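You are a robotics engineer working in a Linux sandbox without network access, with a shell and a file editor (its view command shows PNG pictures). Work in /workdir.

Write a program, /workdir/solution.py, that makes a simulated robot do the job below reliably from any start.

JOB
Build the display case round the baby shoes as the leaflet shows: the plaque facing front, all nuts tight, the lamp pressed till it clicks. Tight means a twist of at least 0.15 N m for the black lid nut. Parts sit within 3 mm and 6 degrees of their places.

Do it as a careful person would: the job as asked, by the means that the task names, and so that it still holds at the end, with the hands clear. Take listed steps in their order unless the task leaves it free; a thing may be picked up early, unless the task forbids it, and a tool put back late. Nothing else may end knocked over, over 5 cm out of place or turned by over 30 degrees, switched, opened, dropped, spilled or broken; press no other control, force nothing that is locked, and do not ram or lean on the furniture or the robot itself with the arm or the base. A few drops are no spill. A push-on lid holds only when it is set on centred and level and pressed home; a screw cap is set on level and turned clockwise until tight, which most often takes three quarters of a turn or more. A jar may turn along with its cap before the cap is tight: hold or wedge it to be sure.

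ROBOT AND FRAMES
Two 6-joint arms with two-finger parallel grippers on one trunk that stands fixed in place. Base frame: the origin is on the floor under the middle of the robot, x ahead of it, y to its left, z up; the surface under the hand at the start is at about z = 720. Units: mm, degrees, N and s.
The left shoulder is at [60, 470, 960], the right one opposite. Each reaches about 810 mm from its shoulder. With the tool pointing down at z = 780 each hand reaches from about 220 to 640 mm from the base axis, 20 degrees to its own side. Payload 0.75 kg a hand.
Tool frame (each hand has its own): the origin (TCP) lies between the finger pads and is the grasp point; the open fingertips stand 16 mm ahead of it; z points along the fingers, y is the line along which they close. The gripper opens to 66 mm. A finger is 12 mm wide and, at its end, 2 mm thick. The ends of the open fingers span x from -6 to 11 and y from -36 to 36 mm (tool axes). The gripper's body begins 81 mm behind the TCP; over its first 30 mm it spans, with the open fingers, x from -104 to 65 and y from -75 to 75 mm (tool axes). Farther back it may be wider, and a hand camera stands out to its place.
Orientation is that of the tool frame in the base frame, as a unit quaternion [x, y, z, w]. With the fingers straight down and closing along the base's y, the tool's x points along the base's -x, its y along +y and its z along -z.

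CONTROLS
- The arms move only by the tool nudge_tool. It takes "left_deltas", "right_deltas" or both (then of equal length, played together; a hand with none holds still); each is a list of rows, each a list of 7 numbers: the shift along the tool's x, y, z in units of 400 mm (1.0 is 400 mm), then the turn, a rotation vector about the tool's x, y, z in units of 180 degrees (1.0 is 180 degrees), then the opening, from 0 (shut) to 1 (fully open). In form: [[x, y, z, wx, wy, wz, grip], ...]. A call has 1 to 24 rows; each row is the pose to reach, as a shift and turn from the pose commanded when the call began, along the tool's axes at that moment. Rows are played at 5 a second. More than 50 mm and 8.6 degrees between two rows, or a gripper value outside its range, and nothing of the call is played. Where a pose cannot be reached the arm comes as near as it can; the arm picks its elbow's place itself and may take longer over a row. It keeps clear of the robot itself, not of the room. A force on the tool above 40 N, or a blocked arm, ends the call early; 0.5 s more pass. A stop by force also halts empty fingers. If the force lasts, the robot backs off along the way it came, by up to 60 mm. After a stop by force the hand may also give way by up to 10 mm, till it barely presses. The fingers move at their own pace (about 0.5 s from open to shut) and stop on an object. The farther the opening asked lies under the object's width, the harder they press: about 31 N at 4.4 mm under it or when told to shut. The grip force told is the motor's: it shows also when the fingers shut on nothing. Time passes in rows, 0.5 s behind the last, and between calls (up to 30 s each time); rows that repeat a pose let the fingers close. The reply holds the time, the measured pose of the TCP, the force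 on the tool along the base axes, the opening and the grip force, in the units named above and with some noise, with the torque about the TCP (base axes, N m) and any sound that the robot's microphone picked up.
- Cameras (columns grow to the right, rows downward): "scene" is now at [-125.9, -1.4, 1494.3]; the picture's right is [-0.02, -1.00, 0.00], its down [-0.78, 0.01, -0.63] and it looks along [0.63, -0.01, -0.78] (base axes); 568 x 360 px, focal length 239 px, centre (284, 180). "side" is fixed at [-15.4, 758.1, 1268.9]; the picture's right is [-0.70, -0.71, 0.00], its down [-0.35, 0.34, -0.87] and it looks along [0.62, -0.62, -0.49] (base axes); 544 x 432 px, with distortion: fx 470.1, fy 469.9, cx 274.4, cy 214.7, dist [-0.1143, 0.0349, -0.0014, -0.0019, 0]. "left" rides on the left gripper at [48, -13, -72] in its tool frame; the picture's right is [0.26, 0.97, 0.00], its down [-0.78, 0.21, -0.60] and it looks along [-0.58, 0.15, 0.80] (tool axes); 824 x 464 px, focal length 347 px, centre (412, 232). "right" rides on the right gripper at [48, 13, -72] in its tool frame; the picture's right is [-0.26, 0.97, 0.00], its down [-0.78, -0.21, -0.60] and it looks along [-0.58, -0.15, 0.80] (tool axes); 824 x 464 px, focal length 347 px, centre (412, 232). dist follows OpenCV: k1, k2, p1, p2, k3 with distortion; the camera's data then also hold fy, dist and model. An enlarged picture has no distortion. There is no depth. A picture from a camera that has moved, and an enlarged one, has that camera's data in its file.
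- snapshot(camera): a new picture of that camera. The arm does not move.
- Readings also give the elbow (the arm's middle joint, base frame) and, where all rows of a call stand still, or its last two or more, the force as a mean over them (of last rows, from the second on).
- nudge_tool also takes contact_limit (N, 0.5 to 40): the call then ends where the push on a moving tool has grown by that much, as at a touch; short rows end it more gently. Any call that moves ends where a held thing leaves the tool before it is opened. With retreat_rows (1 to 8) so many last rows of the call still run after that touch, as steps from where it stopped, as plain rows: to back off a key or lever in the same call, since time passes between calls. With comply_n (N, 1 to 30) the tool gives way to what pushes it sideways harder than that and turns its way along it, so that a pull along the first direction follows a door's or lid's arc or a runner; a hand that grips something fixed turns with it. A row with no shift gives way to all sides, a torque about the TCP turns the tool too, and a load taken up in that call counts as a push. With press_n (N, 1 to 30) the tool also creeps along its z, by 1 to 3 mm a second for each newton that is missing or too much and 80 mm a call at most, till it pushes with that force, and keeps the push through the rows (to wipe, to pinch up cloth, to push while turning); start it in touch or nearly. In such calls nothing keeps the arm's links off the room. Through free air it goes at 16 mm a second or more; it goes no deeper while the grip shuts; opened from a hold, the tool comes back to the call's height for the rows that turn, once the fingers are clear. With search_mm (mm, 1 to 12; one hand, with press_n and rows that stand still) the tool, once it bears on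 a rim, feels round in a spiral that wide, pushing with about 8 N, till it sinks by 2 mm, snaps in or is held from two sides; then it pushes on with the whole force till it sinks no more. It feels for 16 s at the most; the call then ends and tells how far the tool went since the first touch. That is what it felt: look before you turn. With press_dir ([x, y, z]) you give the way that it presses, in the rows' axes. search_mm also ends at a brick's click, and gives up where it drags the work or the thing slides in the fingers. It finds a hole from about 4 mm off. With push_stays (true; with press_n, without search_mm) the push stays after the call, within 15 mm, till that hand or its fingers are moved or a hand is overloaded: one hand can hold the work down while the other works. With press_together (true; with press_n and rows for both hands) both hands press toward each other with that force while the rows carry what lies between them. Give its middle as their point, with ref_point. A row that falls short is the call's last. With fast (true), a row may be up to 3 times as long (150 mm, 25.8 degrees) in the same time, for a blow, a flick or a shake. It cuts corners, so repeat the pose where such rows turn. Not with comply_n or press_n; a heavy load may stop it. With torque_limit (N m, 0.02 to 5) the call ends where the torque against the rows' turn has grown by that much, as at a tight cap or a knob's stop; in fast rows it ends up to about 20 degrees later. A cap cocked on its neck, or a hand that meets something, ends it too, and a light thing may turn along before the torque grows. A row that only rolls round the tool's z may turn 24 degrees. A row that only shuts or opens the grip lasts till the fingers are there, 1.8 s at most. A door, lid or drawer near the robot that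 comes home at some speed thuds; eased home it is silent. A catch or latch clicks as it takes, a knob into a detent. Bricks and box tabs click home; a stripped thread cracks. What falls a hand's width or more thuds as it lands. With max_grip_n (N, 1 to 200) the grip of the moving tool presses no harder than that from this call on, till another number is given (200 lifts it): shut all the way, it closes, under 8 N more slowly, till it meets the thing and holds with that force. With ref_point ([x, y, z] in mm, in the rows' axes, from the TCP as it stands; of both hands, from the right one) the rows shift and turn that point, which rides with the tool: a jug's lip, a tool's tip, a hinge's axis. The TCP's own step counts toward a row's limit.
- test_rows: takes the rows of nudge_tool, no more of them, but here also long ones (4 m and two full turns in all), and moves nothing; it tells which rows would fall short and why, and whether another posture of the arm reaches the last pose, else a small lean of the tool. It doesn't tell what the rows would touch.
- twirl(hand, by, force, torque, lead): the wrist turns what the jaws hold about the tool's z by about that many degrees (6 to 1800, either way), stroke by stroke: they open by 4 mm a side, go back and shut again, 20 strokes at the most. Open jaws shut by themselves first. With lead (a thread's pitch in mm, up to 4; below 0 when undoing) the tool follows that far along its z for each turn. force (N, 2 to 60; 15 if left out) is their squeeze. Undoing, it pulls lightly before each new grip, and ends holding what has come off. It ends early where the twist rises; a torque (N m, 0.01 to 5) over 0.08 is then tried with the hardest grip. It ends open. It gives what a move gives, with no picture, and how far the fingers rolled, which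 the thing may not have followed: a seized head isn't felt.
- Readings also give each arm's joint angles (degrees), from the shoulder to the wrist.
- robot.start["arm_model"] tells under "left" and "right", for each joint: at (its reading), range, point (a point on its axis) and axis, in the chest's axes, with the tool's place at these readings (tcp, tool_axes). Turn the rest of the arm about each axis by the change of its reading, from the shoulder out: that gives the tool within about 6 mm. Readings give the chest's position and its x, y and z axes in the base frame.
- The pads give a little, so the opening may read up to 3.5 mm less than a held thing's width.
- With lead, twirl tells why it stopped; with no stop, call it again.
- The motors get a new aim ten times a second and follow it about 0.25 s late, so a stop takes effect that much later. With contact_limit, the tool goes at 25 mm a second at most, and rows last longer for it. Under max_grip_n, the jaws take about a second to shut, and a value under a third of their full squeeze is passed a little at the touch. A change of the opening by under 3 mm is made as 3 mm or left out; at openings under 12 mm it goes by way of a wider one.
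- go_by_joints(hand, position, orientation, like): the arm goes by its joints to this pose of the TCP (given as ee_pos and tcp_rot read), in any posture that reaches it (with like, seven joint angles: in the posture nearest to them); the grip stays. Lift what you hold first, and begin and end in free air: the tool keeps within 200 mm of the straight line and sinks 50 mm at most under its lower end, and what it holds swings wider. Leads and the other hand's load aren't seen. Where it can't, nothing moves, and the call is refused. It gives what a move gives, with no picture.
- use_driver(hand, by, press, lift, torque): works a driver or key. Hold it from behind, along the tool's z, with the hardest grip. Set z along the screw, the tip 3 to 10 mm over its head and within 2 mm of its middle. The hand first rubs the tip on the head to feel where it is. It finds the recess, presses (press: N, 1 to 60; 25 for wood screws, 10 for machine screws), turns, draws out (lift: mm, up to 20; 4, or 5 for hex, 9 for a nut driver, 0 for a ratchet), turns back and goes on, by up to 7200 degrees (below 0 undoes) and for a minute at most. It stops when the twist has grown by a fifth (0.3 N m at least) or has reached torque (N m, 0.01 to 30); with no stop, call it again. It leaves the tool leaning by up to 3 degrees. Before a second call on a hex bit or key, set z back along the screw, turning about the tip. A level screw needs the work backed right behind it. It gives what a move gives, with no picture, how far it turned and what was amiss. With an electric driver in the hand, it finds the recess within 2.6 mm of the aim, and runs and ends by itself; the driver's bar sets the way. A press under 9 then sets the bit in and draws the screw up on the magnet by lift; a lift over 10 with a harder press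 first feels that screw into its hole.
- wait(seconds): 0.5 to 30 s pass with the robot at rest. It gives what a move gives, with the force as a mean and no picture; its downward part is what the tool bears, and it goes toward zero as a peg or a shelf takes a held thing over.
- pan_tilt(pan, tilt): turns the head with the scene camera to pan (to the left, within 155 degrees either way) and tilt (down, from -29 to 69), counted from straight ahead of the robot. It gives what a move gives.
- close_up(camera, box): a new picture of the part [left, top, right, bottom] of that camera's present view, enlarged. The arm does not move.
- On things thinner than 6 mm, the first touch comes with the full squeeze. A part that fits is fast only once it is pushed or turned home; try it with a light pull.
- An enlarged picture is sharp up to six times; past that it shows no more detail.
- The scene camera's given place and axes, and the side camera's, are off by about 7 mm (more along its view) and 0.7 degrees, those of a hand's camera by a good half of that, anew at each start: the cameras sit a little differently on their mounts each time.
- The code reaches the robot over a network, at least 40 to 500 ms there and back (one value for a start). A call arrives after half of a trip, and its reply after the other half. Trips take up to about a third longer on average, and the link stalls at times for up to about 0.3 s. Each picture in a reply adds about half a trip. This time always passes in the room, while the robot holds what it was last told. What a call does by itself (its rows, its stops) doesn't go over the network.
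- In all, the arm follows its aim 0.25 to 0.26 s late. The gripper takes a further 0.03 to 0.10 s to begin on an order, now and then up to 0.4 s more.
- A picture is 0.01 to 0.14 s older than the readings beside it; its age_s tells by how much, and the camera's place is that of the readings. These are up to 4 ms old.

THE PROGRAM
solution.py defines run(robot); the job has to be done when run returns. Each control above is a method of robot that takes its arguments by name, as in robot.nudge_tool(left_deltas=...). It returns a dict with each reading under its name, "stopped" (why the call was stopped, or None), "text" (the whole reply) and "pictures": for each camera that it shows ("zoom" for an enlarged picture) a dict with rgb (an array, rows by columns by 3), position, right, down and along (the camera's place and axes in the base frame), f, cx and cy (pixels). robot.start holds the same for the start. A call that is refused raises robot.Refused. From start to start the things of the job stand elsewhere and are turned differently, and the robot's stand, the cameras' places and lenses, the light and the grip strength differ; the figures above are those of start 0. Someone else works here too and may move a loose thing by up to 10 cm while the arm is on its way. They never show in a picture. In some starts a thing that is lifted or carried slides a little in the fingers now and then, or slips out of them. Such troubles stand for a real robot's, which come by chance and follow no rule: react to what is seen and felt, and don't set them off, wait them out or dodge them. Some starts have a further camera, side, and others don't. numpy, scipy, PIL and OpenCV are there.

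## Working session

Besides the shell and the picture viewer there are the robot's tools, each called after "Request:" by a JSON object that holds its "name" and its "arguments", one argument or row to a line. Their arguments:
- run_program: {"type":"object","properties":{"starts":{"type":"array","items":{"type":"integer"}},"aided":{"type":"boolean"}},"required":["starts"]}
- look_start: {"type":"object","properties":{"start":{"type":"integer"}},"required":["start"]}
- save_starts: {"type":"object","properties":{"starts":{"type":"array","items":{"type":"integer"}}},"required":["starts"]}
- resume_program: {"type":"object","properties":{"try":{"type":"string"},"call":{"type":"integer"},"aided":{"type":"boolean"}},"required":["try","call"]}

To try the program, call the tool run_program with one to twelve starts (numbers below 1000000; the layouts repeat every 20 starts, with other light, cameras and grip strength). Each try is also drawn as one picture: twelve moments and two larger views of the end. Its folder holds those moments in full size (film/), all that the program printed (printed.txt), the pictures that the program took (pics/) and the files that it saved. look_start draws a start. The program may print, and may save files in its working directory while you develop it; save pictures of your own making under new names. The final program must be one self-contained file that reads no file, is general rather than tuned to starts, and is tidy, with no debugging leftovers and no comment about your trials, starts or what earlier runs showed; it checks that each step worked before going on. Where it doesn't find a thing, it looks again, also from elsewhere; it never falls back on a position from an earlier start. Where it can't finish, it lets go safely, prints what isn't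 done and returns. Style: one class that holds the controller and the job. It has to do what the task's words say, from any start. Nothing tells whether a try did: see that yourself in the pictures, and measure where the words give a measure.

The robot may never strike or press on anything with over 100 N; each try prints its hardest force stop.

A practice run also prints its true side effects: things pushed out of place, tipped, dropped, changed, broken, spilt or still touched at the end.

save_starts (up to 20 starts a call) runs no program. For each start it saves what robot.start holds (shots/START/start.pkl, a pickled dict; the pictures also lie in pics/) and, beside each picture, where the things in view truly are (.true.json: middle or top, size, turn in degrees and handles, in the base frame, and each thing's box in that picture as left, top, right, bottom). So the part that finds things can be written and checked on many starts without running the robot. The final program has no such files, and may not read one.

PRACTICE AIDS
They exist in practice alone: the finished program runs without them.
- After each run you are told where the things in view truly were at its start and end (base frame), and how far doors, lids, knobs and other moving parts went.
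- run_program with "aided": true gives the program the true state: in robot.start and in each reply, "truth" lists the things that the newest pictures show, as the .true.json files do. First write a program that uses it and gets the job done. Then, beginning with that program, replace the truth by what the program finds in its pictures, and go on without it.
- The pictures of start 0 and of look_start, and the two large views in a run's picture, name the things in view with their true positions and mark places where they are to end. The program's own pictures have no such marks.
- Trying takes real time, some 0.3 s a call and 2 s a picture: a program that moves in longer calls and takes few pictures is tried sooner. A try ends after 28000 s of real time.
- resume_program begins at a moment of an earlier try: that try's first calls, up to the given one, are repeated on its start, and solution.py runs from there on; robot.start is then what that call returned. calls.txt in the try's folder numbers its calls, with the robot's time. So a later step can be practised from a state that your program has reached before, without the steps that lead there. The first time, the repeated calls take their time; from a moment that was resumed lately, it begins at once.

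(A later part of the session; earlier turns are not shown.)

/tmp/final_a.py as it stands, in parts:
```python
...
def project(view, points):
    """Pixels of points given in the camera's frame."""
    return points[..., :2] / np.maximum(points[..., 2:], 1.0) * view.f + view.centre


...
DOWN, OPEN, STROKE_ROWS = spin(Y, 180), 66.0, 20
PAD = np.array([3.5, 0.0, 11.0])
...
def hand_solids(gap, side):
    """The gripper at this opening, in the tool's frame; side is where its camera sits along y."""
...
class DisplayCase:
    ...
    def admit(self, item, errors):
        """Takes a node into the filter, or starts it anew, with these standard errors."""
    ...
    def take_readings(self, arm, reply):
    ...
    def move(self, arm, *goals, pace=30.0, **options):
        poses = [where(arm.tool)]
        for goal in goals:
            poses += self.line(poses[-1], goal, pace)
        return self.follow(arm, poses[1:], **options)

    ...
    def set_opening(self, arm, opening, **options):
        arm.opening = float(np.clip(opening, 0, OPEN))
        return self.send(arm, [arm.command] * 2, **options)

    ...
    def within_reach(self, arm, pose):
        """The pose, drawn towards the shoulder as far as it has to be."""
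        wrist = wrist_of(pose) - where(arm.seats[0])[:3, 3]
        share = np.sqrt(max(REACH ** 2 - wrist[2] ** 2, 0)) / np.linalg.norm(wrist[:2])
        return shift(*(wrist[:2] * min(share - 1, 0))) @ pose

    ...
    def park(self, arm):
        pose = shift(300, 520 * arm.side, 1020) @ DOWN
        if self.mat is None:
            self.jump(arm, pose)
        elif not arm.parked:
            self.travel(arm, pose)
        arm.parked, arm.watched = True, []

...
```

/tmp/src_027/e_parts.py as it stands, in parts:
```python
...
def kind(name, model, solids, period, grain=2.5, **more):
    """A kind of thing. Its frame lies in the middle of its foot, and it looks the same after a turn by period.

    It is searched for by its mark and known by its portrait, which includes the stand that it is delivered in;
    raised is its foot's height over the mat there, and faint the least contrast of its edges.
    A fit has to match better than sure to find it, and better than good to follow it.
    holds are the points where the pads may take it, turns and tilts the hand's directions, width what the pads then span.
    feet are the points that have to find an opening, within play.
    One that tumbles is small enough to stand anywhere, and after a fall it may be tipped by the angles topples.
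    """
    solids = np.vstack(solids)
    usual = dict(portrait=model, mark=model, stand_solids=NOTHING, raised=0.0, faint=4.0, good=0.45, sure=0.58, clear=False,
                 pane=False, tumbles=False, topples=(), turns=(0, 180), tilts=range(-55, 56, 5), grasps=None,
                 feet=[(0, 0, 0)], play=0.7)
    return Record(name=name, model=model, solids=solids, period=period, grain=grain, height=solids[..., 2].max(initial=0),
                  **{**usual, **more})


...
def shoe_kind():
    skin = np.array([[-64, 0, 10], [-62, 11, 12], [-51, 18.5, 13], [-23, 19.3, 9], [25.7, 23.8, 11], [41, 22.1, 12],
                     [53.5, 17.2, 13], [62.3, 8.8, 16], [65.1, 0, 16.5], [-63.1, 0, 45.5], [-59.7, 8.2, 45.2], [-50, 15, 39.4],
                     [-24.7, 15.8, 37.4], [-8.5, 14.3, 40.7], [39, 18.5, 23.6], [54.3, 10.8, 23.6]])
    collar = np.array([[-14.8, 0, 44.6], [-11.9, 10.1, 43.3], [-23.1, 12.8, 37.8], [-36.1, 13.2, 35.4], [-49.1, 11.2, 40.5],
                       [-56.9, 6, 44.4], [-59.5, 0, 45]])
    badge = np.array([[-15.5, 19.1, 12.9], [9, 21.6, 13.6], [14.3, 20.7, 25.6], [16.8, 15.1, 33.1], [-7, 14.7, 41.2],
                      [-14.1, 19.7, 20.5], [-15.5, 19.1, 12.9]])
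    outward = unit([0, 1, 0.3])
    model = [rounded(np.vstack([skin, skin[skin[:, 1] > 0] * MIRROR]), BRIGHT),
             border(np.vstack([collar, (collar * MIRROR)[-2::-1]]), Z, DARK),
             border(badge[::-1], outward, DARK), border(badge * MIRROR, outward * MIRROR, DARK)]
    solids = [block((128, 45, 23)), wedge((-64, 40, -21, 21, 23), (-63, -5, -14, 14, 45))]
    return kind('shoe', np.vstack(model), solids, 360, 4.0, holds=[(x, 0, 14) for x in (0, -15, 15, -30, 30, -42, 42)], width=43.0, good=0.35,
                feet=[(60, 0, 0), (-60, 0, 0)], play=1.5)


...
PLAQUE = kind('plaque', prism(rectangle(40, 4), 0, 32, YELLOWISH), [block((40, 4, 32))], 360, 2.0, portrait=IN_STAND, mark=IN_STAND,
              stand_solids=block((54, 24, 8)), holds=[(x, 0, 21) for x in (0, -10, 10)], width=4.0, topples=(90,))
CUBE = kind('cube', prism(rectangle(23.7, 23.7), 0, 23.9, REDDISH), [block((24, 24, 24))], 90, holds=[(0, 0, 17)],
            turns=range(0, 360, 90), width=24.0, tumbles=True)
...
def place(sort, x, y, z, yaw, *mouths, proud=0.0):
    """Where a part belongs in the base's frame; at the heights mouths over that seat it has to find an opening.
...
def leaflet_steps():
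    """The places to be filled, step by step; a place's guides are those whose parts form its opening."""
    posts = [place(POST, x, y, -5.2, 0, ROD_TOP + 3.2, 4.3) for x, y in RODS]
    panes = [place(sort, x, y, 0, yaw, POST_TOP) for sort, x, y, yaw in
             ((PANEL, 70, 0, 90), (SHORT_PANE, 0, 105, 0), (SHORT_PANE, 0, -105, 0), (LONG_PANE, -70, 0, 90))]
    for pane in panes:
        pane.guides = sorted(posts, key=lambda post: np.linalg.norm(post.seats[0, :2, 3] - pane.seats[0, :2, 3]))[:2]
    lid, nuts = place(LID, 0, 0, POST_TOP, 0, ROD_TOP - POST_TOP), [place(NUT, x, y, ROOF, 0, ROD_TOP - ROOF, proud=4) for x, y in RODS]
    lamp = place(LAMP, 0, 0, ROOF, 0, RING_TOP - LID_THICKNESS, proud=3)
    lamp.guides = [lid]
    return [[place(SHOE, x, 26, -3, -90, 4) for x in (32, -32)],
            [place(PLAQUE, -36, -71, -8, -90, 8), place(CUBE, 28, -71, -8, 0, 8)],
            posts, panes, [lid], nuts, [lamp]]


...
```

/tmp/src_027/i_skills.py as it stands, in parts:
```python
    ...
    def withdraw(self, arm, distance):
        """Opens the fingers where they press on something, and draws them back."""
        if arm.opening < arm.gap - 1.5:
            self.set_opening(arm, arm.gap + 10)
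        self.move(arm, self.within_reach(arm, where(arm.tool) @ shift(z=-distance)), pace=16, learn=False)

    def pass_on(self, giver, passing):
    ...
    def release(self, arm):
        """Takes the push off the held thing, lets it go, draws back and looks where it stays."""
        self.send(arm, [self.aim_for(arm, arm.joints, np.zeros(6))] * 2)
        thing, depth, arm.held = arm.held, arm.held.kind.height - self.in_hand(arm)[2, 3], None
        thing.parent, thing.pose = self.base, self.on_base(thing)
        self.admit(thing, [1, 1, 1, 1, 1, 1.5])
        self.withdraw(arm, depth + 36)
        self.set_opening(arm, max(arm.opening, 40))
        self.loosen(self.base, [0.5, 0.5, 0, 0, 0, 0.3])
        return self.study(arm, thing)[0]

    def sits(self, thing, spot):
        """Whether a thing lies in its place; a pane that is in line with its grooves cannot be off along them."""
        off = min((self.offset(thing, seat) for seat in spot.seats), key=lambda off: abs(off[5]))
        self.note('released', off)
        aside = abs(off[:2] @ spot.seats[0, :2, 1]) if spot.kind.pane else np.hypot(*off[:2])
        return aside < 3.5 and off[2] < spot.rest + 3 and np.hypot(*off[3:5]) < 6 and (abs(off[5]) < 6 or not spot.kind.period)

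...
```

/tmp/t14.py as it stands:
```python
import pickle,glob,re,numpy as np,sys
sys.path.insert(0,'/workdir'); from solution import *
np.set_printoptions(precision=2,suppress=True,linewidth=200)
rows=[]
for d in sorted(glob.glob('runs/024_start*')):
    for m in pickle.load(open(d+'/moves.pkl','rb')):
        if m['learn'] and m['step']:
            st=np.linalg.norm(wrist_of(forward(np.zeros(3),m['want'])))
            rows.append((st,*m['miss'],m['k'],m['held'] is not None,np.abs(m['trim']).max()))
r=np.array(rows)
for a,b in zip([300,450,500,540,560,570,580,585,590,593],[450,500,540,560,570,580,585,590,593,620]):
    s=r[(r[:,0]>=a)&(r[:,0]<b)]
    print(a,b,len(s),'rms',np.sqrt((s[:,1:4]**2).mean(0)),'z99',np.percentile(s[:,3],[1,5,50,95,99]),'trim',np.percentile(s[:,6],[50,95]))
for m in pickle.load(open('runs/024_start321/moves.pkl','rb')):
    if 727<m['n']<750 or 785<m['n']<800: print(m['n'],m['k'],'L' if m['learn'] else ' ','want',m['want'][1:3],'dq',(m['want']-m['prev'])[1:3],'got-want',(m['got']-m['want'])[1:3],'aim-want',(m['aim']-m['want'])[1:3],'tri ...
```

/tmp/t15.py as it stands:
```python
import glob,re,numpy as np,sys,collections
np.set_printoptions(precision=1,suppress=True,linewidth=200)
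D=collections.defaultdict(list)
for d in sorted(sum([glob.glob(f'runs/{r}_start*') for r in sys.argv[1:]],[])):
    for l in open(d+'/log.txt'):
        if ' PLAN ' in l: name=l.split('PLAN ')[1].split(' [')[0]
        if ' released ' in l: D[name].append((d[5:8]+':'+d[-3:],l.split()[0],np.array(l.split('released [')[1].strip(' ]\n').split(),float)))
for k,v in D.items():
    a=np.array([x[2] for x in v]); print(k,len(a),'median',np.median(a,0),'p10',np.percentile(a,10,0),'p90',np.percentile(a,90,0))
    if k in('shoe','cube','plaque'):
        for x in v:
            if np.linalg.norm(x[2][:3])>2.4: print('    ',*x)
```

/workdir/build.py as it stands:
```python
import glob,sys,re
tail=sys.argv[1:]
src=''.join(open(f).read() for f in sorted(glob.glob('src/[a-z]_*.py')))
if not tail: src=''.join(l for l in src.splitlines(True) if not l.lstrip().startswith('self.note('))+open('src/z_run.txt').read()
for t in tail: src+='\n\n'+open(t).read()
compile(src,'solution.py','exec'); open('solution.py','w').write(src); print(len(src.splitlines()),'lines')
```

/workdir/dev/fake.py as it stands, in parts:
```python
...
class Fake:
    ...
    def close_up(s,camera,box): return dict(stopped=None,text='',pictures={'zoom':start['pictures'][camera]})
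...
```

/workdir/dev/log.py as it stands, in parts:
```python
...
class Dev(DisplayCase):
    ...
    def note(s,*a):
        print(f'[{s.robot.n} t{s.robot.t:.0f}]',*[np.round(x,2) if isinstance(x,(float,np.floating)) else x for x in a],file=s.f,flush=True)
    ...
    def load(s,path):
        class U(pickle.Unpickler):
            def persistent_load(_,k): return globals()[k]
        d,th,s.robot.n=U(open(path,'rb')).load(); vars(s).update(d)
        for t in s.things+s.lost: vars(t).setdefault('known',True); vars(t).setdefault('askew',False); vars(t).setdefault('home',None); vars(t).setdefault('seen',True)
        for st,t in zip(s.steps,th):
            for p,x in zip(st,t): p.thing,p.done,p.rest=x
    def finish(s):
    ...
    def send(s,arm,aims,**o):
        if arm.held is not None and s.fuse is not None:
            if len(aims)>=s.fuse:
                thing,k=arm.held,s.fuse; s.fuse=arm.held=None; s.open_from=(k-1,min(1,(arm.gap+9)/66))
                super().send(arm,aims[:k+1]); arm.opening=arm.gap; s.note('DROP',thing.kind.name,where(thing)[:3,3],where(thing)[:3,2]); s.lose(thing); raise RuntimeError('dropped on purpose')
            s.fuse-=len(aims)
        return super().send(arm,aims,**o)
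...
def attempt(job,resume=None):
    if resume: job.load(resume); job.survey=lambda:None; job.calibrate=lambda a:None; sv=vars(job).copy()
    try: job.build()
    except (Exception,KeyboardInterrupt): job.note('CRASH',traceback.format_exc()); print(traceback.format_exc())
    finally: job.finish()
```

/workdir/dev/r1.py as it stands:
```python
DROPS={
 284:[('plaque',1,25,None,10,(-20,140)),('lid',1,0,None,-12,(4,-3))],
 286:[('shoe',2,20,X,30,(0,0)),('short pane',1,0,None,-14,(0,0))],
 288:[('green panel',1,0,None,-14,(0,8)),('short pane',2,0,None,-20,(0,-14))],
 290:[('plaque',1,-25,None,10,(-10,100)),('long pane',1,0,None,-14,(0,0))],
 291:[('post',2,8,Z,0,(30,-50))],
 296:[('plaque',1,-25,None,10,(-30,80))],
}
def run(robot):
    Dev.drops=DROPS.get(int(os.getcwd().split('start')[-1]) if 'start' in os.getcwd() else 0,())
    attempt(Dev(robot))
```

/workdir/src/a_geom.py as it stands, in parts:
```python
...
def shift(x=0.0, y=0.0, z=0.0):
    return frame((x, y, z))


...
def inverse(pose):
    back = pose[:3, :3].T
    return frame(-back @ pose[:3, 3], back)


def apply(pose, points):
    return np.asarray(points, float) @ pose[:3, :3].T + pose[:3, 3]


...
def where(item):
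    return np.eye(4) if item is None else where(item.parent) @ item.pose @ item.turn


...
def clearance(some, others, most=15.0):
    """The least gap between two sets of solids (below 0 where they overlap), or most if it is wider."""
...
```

```bash
cd /workdir && cat >> /tmp/t15.py <<'E'
print()
for k,v in D.items():
    for x in v:
        if np.hypot(*x[2][3:5])>2.5 or k=='shoe' and x[2][2]>0.5: print(k,*x)
E
python3 /tmp/t15.py 024 023 022 021 020 | sed -n '/^$/,$p' | cut -c1-250; cat dev/end027.txt | head -5; grep -n "774" dev/end027.txt | cut -c1-200
```

```text
shoe 020:221 [78 [ 0.9  0.8  1.   2.  -0.5 -0.2]
shoe 020:243 [62 [1.5 0.3 1.4 2.2 0.3 0.2]
shoe 022:284 [85 [ 0.5  0.2  1.4  1.8 -0.2 -0.1]
shoe 022:289 [89 [ 0.7  1.8  1.3  1.9 -0.6 -0.3]
shoe 022:290 [110 [ 0.1  1.5  1.5  1.8 -0.4 -0.3]
shoe 023:302 [139 [ 1.1 -0.   1.2  2.  -0.6 -0.1]
shoe 023:303 [74 [-0.5  0.   1.3  1.9 -0.4 -0.4]
shoe 023:304 [77 [ 0.2  2.4  1.3  2.1 -0.4 -0.4]
shoe 023:314 [76 [1.6 2.  1.6 1.8 0.8 0.5]
shoe 024:336 [55 [ 0.8  0.3  1.1  1.9 -0.5 -0.1]
short pane 021:272 [615 [-0.2  2.   1.9 -2.9  0.   0.1]
short pane 024:326 [448 [ 0.7 -1.7  0.3 -2.9  0.1 -0.3]
short pane 024:332 [523 [-0.3  0.9  2.5 -3.1 -0.1  0.2]
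plaque 020:240 [155 [-2.1  0.4 -0.2  0.6 -3.3  0. ]
plaque 022:280 [137 [-2.5  0.5  0.6  0.8 -2.9 -0.3]
plaque 024:320 [140 [-2.5  0.8  0.   0.8 -3.7 -0.4]
plaque 024:332 [121 [-2.6  0.3  0.3  0.2 -3.2 -0.1]
lamp 022:295 [1090 [ 0.7 -0.5  4.4 -1.9 -2.   0.2]
lamp 024:328 [1110 [-0.4 -0.4  4.4 -2.7 -1.5 -0.1]
340 468 123 772 -91 530 121 772 -92 523 25 756 0 460 27 760 0 571 199 0 0 424 -6 0 0 564 -11 0 0 431 203 0 0
341 317 -72 773 -91 380 -75 772 -91 376 -171 756 0 312 -171 760 0 280 5 0 0 278 -205 0 0 419 4 0 0 417 -206 0 0
342 365 128 772 -90 428 128 772 -90 425 31 756 0 362 30 760 0 468 -3 0 0 467 206 0 0 328 -4 0 0 327 206 0 0
343 481 27 772 -91 417 28 772 -90 475 -71 756 0 409 -70 760 0 520 104 0 0 376 -104 0 0 379 106 0 0 516 -106 0 0
344 366 79 772 -90 431 78 772 -90 425 -19 756 0 362 -19 760 0 467 -54 0 0 468 156 0 0 328 157 0 0 327 -54 0 0
9:348 416 27 772 -90 481 26 774 -91 475 -71 756 0 411 -71 760 0 519 104 0 0 377 -105 0 0 379 105 0 0 517 -106 0 0
11:350 367 78 774 -91 430 78 772 -91 425 -20 756 0 361 -20 760 0 467 -54 0 0 469 155 0 0 329 157 0 0 327 -53 0 0
```

```bash
cd /workdir && python3 - <<'E'
import re
def sub(f,a,b):
    s=open(f).read(); assert s.count(a)==1,(f,a,s.count(a)); open(f,'w').write(s.replace(a,b))
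I='src/i_skills.py'; P='src/e_parts.py'
sub(I,'''        """Opens the fingers where they press on something, and draws them back."""
        if arm.opening < arm.gap - 1.5:
            self.set_opening(arm, arm.gap + 10)
        self.move(arm, self.within_reach(arm, where(arm.tool) @ shift(z=-distance)), pace=16, learn=False)
''','''        """Opens the fingers where they press on something, and draws them back this far or until they have room to open wide."""
        if arm.opening < arm.gap - 1.5:
            self.set_opening(arm, arm.gap + 10)
        hand, obstacles = np.vstack([hand_solids(gap, -arm.side) for gap in (OPEN / 2, OPEN)]), self.obstacles()
        poses = [self.within_reach(arm, where(arm.tool) @ shift(z=-distance - more)) for more in range(0, 73, 12)]
        self.move(arm, next((pose for pose in poses if clearance(apply(pose, hand), obstacles) > 5), poses[0]), pace=16, learn=False)
''')
sub(I,"self.admit(thing, [1, 1, 1, 1, 1, 1.5])","self.admit(thing, [1, 1, 1, thing.kind.rocks, 1, 1.5])")
sub(I,"        return aside < 3.5 and off[2] < spot.rest + 3 and np.hypot(*off[3:5]) < 6 and (abs(off[5]) < 6 or not spot.kind.period)",
"        return aside < 3.5 and off[2] < spot.rest + spot.kind.snug and np.hypot(*off[3:5]) < 4.5 and (abs(off[5]) < 6 or not spot.kind.period)")
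sub(P,"    feet are the points that have to find an opening, within play.\n","    feet are the points that have to find an opening, within play. In there it may lean by about rocks, and is seated below snug.\n")
sub(P,"feet=[(0, 0, 0)], play=0.7)","feet=[(0, 0, 0)], play=0.7, rocks=1.0, snug=3.0)")
sub(P,"feet=[(60, 0, 0), (-60, 0, 0)], play=1.5)","feet=[(60, 0, 0), (-60, 0, 0)], play=1.5, snug=0.9)")
sub(P,"holds=[(x, 0, 21) for x in (0, -10, 10)], width=4.0, topples=(90,))","holds=[(x, 0, 21) for x in (0, -10, 10)], width=4.0, topples=(90,), rocks=4.0)")
sub(P,"[place(PLAQUE, -36, -71, -8, -90, 8), place(CUBE, 28, -71, -8, 0, 8)]","[place(CUBE, 28, -71, -8, 0, 8), place(PLAQUE, -36, -71, -8, -90, 8)]")
E
cat dev/r3.py; ls runs/024_start323/ck*; grep -nE "PLAN nut|TURN|stroke" runs/024_start323/log.txt | head -30 | cut -c1-200; grep -nE "PLAN nut|TURN" runs/024_start332/log.txt runs/024_start324/log.txt | cut -c1-200
```

```text
def run(robot):
    job=Dev(robot); job.load('/workdir/runs/024_start334/ck1100.pkl'); job.survey=lambda:None; job.calibrate=lambda a:None; job.clear_site=lambda:None
    for a in job.arms:
        job.take_readings(a,robot.start); a.in_step=a.parked=False; a.command=job.aim_for(a,a.joints,np.zeros(6)); a.opening=a.gap
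    attempt(job)
runs/024_start323/ck1043.pkl
runs/024_start323/ck1148.pkl
runs/024_start323/ck117.pkl
runs/024_start323/ck143.pkl
runs/024_start323/ck183.pkl
runs/024_start323/ck223.pkl
runs/024_start323/ck269.pkl
runs/024_start323/ck30.pkl
runs/024_start323/ck311.pkl
runs/024_start323/ck376.pkl
runs/024_start323/ck461.pkl
runs/024_start323/ck528.pkl
runs/024_start323/ck62.pkl
runs/024_start323/ck669.pkl
runs/024_start323/ck697.pkl
runs/024_start323/ck801.pkl
runs/024_start323/ck91.pkl
runs/024_start323/ck935.pkl
1066:[697 t844] PLAN nut [  70.  -105.    81.5] left tilt 45.0 hold [ 0.   0.  10.5] cost 7.15  
1094:[723 t902] TURN right tilt -10.0 rows 20
1107:[733 t923]   stroke 149.78 0.0 z [ 0.1 -0.2  3.8  0.   0.   0. ] gap 21.0 [-8.7, -8.4, -1.0] [-0.06, 0.03, 0.12] None
1114:[738 t938]   stroke 149.93 149.78 z [ 0.  -0.1  3.4 -0.  -0.   0. ] gap 20.8 [-8.5, -10.1, 0.3] [0.19, 0.01, 0.1] None
1121:[743 t951]   stroke 149.78 299.72 z [ 0.1 -0.   3.1 -0.1 -0.   0. ] gap 20.2 [-6.8, -8.9, 0.6] [0.06, -0.05, 0.15] None
1128:[748 t964]   stroke 149.51 449.5 z [-0.  -0.1  2.5 -0.1 -0.  -0. ] gap 20.2 [-7.9, -7.5, 1.3] [0.06, -0.02, 0.09] None
1135:[753 t978]   stroke 150.0 599.01 z [ 0.  -0.1  2.1 -0.   0.   0. ] gap 20.2 [-7.3, -7.6, 0.2] [-0.06, 0.04, 0.1] None
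1142:[758 t992]   stroke 149.72 749.01 z [ 0.  -0.1  1.7 -0.  -0.   0. ] gap 20.5 [-10.0, -9.8, -0.5] [0.23, -0.03, 0.13] None
1149:[763 t1005]   stroke 149.88 898.73 z [-0.  -0.1  1.3 -0.1  0.   0. ] gap 20.6 [-9.2, -8.9, -0.9] [0.21, 0.0, 0.1] None
1156:[768 t1019]   stroke 150.02 1048.61 z [-0.  -0.1  1.1 -0.   0.  -0. ] gap 21.0 [-9.6, -10.4, -0.3] [0.22, -0.09, 0.08] None
1163:[773 t1033]   stroke 149.91 1198.63 z [ 0.  -0.1  0.5 -0.1  0.   0. ] gap 20.6 [-8.5, -8.9, 0.8] [0.16, -0.09, 0.11] None
1171:[778 t1047]   stroke 125.4 1348.54 z [-0.  -0.1  0.2  0.   0.  -0. ] gap 20.2 [6.0, 6.0, 4.0] [-0.08, 0.07, -0.3] stopped in row 18 (right hand): the torque grew by the amount asked; the commande
1189:[792 t1065]   stroke 21.96 1473.94 z [ 0.  -0.2 -0.   0.   0.   0. ] gap 20.2 [12.0, 9.0, 0.2] [-0.06, 0.31, 0.24] None
1196:[797 t1071]   stroke 21.59 1503.94 z [-0.  -0.1 -0.1  0.  -0.   0. ] gap 20.2 [10.8, 7.2, 0.9] [-0.01, 0.11, 0.33] None
1204:[801 t1074] PLAN nut [ 70.  105.   81.5] left tilt -10.0 hold [0.  0.  8.5] cost 2.42  
1234:[828 t1111] TURN left tilt -5.0 rows 20
1241:[838 t1131]   stroke 149.99 0.0 z [ 0.1 -0.   4.2 -0.   0.   0. ] gap 20.5 [-11.1, 7.4, 0.2] [-0.06, -0.13, 0.1] None
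1245:[844 t1145]   stroke 150.1 149.99 z [ 0.   0.1  3.8 -0.1  0.   0. ] gap 20.2 [-11.7, 7.4, -0.1] [-0.02, -0.02, 0.13] None
1249:[849 t1159]   stroke 149.54 300.09 z [-0.   0.1  3.3 -0.1  0.1  0. ] gap 20.2 [-9.6, 6.4, 1.3] [0.07, 0.07, 0.08] None
1253:[854 t1172]   stroke 150.11 449.63 z [-0.   0.   2.9 -0.1  0.1 -0. ] gap 20.3 [-12.6, 9.1, 1.1] [0.08, -0.01, 0.07] None
1257:[859 t1186]   stroke 150.0 599.74 z [-0.   0.   2.4 -0.1  0.  -0. ] gap 20.5 [-11.4, 6.9, -1.0] [0.05, 0.0, 0.13] None
1261:[864 t1199]   stroke 150.15 749.73 z [-0.   0.1  2.2 -0.   0.1 -0. ] gap 20.8 [-12.0, 8.1, -0.2] [0.03, -0.24, 0.14] None
1265:[869 t1213]   stroke 149.95 899.88 z [-0.1  0.1  1.7 -0.   0.1  0. ] gap 21.0 [-8.4, 6.2, -0.5] [0.13, -0.03, 0.05] None
1269:[874 t1227]   stroke 150.19 1049.83 z [-0.   0.1  1.4  0.   0.  -0. ] gap 20.6 [-12.1, 8.0, -0.1] [-0.06, -0.23, 0.08] None
1273:[879 t1242]   stroke 149.94 1200.02 z [-0.1  0.1  0.8  0.  -0.  -0. ] gap 20.2 [-12.6, 7.9, -0.7] [0.16, -0.02, 0.1] None
1278:[884 t1257]   stroke 135.78 1349.96 z [-0.   0.   0.4  0.  -0.   0. ] gap 20.2 [7.4, -4.5, 3.8] [0.05, 0.1, -0.26] stopped in row 19 (left hand): the torque grew by the amount asked; the commande
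1292:[900 t1276]   stroke 22.14 1485.74 z [-0.   0.1  0.  -0.   0.   0. ] gap 20.3 [10.4, -9.6, 0.2] [0.08, -0.03, 0.16] None
1296:[905 t1282]   stroke 21.72 1515.74 z [-0.   0.   0.1 -0.   0.  -0. ] gap 20.5 [9.3, -7.6, 0.9] [0.07, 0.03, 0.13] None
1301:[910 t1288]   stroke 3.32 1545.74 z [-0.   0.   0.1 -0.   0.  -0. ] gap 20.6 [-11.1, 7.3, -3.7] [-0.13, -0.04, -0.2] stopped in row 3 (left hand): the torque grew by the amount asked; the command
1313:[925 t1302]   stroke 22.08 1575.74 z [-0.   0.1  0.   0.  -0.  -0. ] gap 20.6 [1.2, -1.6, -1.0] [-0.02, -0.1, 0.18] None
runs/024_start332/log.txt:919:[616 t866] PLAN nut [  70.  -105.    81.5] left tilt -25.0 hold [0.  0.  9.8] cost 3.25  
runs/024_start332/log.txt:941:[642 t907] TURN right tilt -30.0 rows 16
runs/024_start332/log.txt:1056:[743 t1110] PLAN nut [ 70.  105.   81.5] left tilt 0.0 hold [0.  0.  7.5] cost 2.13  
runs/024_start332/log.txt:1084:[769 t1149] TURN left tilt -0.0 rows 20
runs/024_start332/log.txt:1150:[848 t1327] PLAN nut [ -70.  -105.    81.5] left tilt 0.0 hold [0.  0.  7.5] cost 2.21  
runs/024_start332/log.txt:1174:[873 t1362] TURN right tilt -0.0 rows 20
runs/024_start332/log.txt:1246:[944 t1551] PLAN nut [-70.  105.   81.5] left tilt 0.0 hold [0.  0.  7.5] cost 2.14  
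runs/024_start332/log.txt:1271:[970 t1588] TURN left tilt -0.0 rows 20
runs/024_start324/log.txt:918:[608 t779] PLAN nut [  70.  -105.    81.5] left tilt -25.0 hold [0.  0.  9.8] cost 3.38  
runs/024_start324/log.txt:943:[634 t825] TURN right tilt -5.0 rows 20
runs/024_start324/log.txt:1053:[720 t1009] PLAN nut [ 70.  105.   81.5] left tilt 0.0 hold [0.  0.  7.5] cost 2.12  
runs/024_start324/log.txt:1083:[746 t1044] TURN left tilt -0.0 rows 20
runs/024_start324/log.txt:1151:[826 t1230] PLAN nut [ -70.  -105.    81.5] left tilt -10.0 hold [0.  0.  8.5] cost 2.43  
runs/024_start324/log.txt:1157:[838 t1240] PLAN nut [ -70.  -105.    81.5] left tilt -10.0 hold [0.  0.  8.5] cost 2.43  
runs/024_start324/log.txt:1187:[864 t1282] TURN right tilt -0.0 rows 20
runs/024_start324/log.txt:1276:[948 t1482] PLAN nut [-70.  105.   81.5] left tilt -5.0 hold [0. 0. 8.] cost 2.13  
runs/024_start324/log.txt:1301:[974 t1517] TURN left tilt -0.0 rows 20
```

```bash
cd /workdir && cat > dev/r4.py <<'E'
class Probe(Dev):
    on=False; k=0
    def shot(s,label,arm):
        r=s.robot.close_up(camera='scene',box=s.box); s.k+=1
        cv2.imwrite(f'ov/p{s.k:03d}_{label}.png',r['pictures']['zoom']['rgb'][...,::-1])
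        pad=apply(where(arm.tool),PAD)-apply(where(s.base)@s.spot.seats[0],[0,0,8.5+s.spot.rest])
        s.note('PROBE',s.k,label,'pad',pad,'F',arm.reply[arm.name+'_force'],'gap',arm.gap,'yaxis',where(arm.tool)[:2,1])
    def tighten(s,spot):
        if not hasattr(s,'box'):
            px=project(s.head.lens,apply(inverse(where(s.head))@where(s.base),[[0,0,40]]))[0]; size=np.array([568,360])/5.5
            s.box=np.r_[px-size/2,px+size/2].tolist()
        s.on,s.spot=True,spot
        try: super().tighten(spot)
        finally: s.on=False
    def squeeze(s,arm,sort,grasp):
        if s.on: s.shot('before',arm)
        ok=super().squeeze(arm,sort,grasp)
        if s.on: s.shot('shut',arm); s.shut=True
        return ok
    def follow(s,arm,poses,learn=True,**o):
        if not(s.on and 'torque_limit' in o): return super().follow(arm,poses,learn,**o)
        for a in range(0,len(poses),5):
            r=super().follow(arm,poses[a:a+5],learn,**o); s.shot('turn',arm)
            if r['stopped']: break
        return r
    def set_opening(s,arm,opening,**o):
        r=super().set_opening(arm,opening,**o)
        if s.on and opening and getattr(s,'shut',0): s.shot('open',arm); s.shut=False
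        return r
def run(robot):
    job=Probe(robot); job.load('/workdir/runs/024_start323/ck697.pkl'); job.survey=lambda:None; job.calibrate=lambda a:None; job.clear_site=lambda:None
    job.upto=14
    for a in job.arms: job.take_readings(a,robot.start)
    a=job.arms[1]; job.park(a)
    for label,seq in(('plain',[(66,{}),(0,{}),(33,{}),(0,{}),(66,{})]),('max60',[(0,dict(max_grip_n=60)),(33,{}),(0,{}),(66,{})]),('max7',[(0,dict(max_grip_n=7)),(33,{}),(0,{}),(66,dict(max_grip_n=200))])):
        for o,k in seq:
            t=job.robot.t; a.opening=o; job.send(a,[a.command],**k); job.note('GRIP',label,o,'dt',job.robot.t-t,a.gap,a.reply['right_grip_force'])
    a.parked=True
    attempt(job)
E
sed -i 's/for p,x in zip(st,t): p.thing,p.done,p.rest=x/for p,x in zip(st,sorted(t,key=lambda x:x[0] is not None and x[0].kind is PLAQUE)): p.thing,p.done,p.rest=x/' dev/log.py
python3 build.py dev/log.py dev/r1.py && python3 dev/fake.py -50 -100 3 && python3 build.py dev/log.py dev/r4.py
```

```text
2127 lines
[1029 t1215]    CALL nudge_tool {} stopped None heard: snap
[1029 t1215]   press 20 [-24.4  -4.4  37.3   1.5  -4.7   0.3] [0, 0, 0] clicks 6
[1034 t1229] END cpu 44.27
The display case is built.
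2155 lines
```

```bash
cd /workdir && sed -i 's/job.upto=14/job.upto=15/' dev/r4.py && python3 build.py dev/log.py dev/r4.py
```

```text
2155 lines
```

Request:
{"name": "resume_program", "arguments": {
  "try": "024_start323",
  "call": 697
}}

```text
start 323: the program ran to its end; ended at 1398 s after 458 calls; force stops 0; side effects: none; picture: runs/029_start323/film.png
truly, at the start (base frame, mm): baby shoe middle [437.0, -237.0, 754.0], turned 88.0 degrees; baby shoe middle [375.0, -235.0, 754.0], turned -90.0 degrees; cedar cube middle [510.0, -446.0, 732.0], turned 17.0 degrees; brass plaque middle [448.0, -365.0, 746.0], turned -90.0 degrees; grooved corner post middle [595.0, 90.0, 771.0], turned -90.0 degrees; grooved corner post middle [595.0, 30.0, 771.0], turned -90.0 degrees; grooved corner post middle [595.0, -30.0, 771.0], turned -90.0 degrees; grooved corner post middle [595.0, -90.0, 771.0], turned -90.0 degrees; green back panel middle [618.0, -270.0, 768.0], turned -90.0 degrees; long clear pane middle [583.0, -270.0, 768.0], turned -90.0 degrees; short clear pane middle [548.0, -270.0, 768.0], turned -90.0 degrees; short clear pane middle [513.0, -270.0, 768.0], turned -90.0 degrees; clear case lid middle [528.0, 280.0, 751.0], turned -90.0 degrees; black lid nut middle [378.0, 392.0, 736.0], turned -90.0 degrees; black lid nut middle [378.0, 339.0, 736.0], turned -90.0 degrees; black lid nut middle [378.0, 286.0, 736.0], turned -90.0 degrees
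truly, at the end (base frame, mm): baby shoe middle [479.0, 29.0, 772.0], turned -89.0 degrees; baby shoe middle [415.0, 27.0, 772.0], turned -89.0 degrees; cedar cube middle [477.0, -70.0, 756.0], turned 1.0 degrees; brass plaque middle [413.0, -72.0, 760.0], turned -89.0 degrees; grooved corner post middle [515.0, 107.0, 788.0], turned -179.0 degrees; grooved corner post middle [380.0, -106.0, 788.0], turned -180.0 degrees; grooved corner post middle [375.0, 104.0, 788.0], turned 2.0 degrees; grooved corner post middle [520.0, -103.0, 788.0], turned 1.0 degrees; green back panel middle [518.0, 3.0, 790.0], turned -89.0 degrees; long clear pane middle [378.0, -1.0, 790.0], turned -89.0 degrees; short clear pane middle [450.0, -104.0, 790.0], turned -179.0 degrees; short clear pane middle [445.0, 106.0, 790.0], turned 2.0 degrees; clear case lid middle [447.0, 0.0, 837.0], turned 91.0 degrees; black lid nut middle [378.0, 392.0, 736.0], turned -90.0 degrees; black lid nut middle [378.0, 339.0, 736.0], turned -90.0 degrees; black lid nut middle [515.0, 107.0, 839.0], turned 19.0 degrees
Not done: nut, nut, lamp.
```

```bash
cd /workdir; grep -E "GRIP" runs/029_start323/log.txt; ls runs/029_start323/ov | grep -c '^p'; python3 -c "
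import cv2,glob,numpy as np
f=sorted(glob.glob('runs/029_start323/ov/p*'))
cv2.imwrite('/tmp/a.jpg',cv2.resize(np.vstack([np.hstack([cv2.imread(f[i]) for i in r]) for r in((0,3),(5,-5))]),None,fx=1.5,fy=1.5))"
```

```text
[698 t846] GRIP plain 66 dt 846.2 65.9 0.0
[699 t848] GRIP plain 0 dt 1.4 0.0 22.6
[700 t849] GRIP plain 33 dt 1.1 33.0 0.1
[701 t850] GRIP plain 0 dt 1.1 0.0 22.3
[702 t851] GRIP plain 66 dt 1.3 65.8 0.0
[703 t852] GRIP max60 0 dt 1.4 0.0 21.0
[704 t854] GRIP max60 33 dt 1.1 33.0 0.0
[705 t855] GRIP max60 0 dt 1.1 0.0 22.9
[706 t856] GRIP max60 66 dt 1.3 65.9 0.0
[707 t861] GRIP max7 0 dt 4.8 0.0 0.0
[708 t862] GRIP max7 33 dt 1.1 33.0 0.1
[709 t865] GRIP max7 0 dt 2.7 0.0 0.1
[710 t866] GRIP max7 66 dt 1.4 65.9 0.1
160
```

View /tmp/a.jpg

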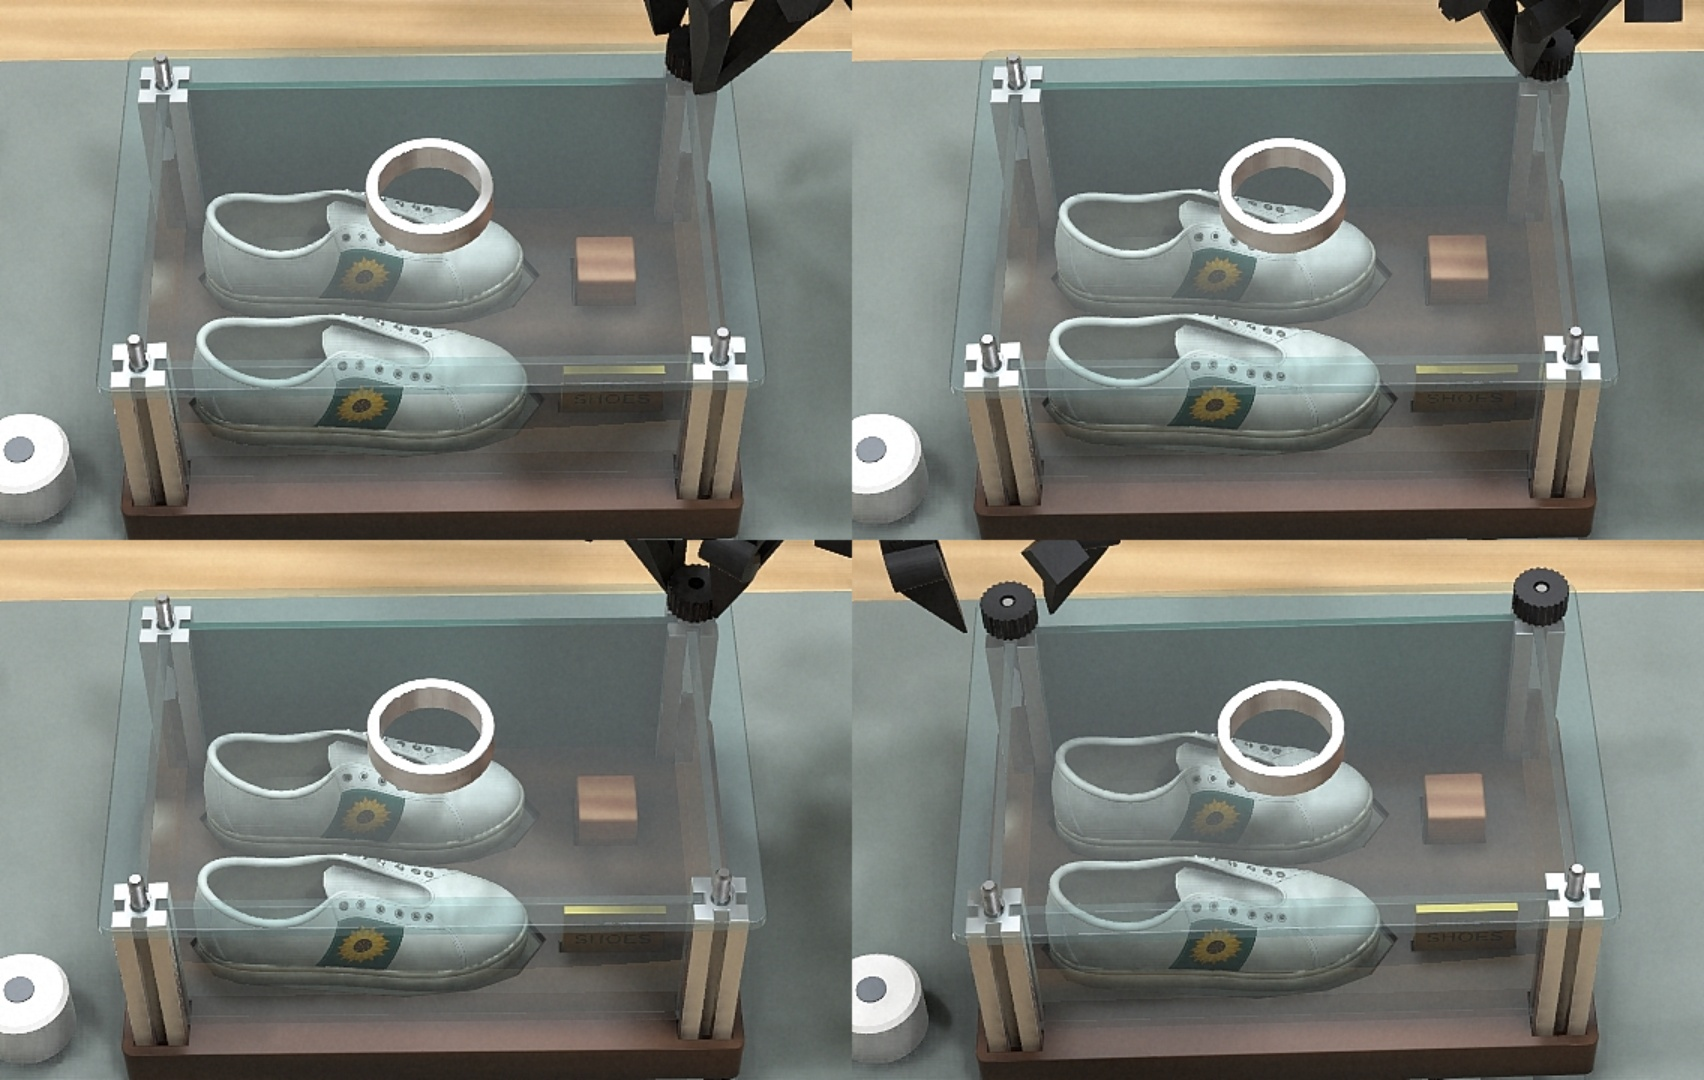

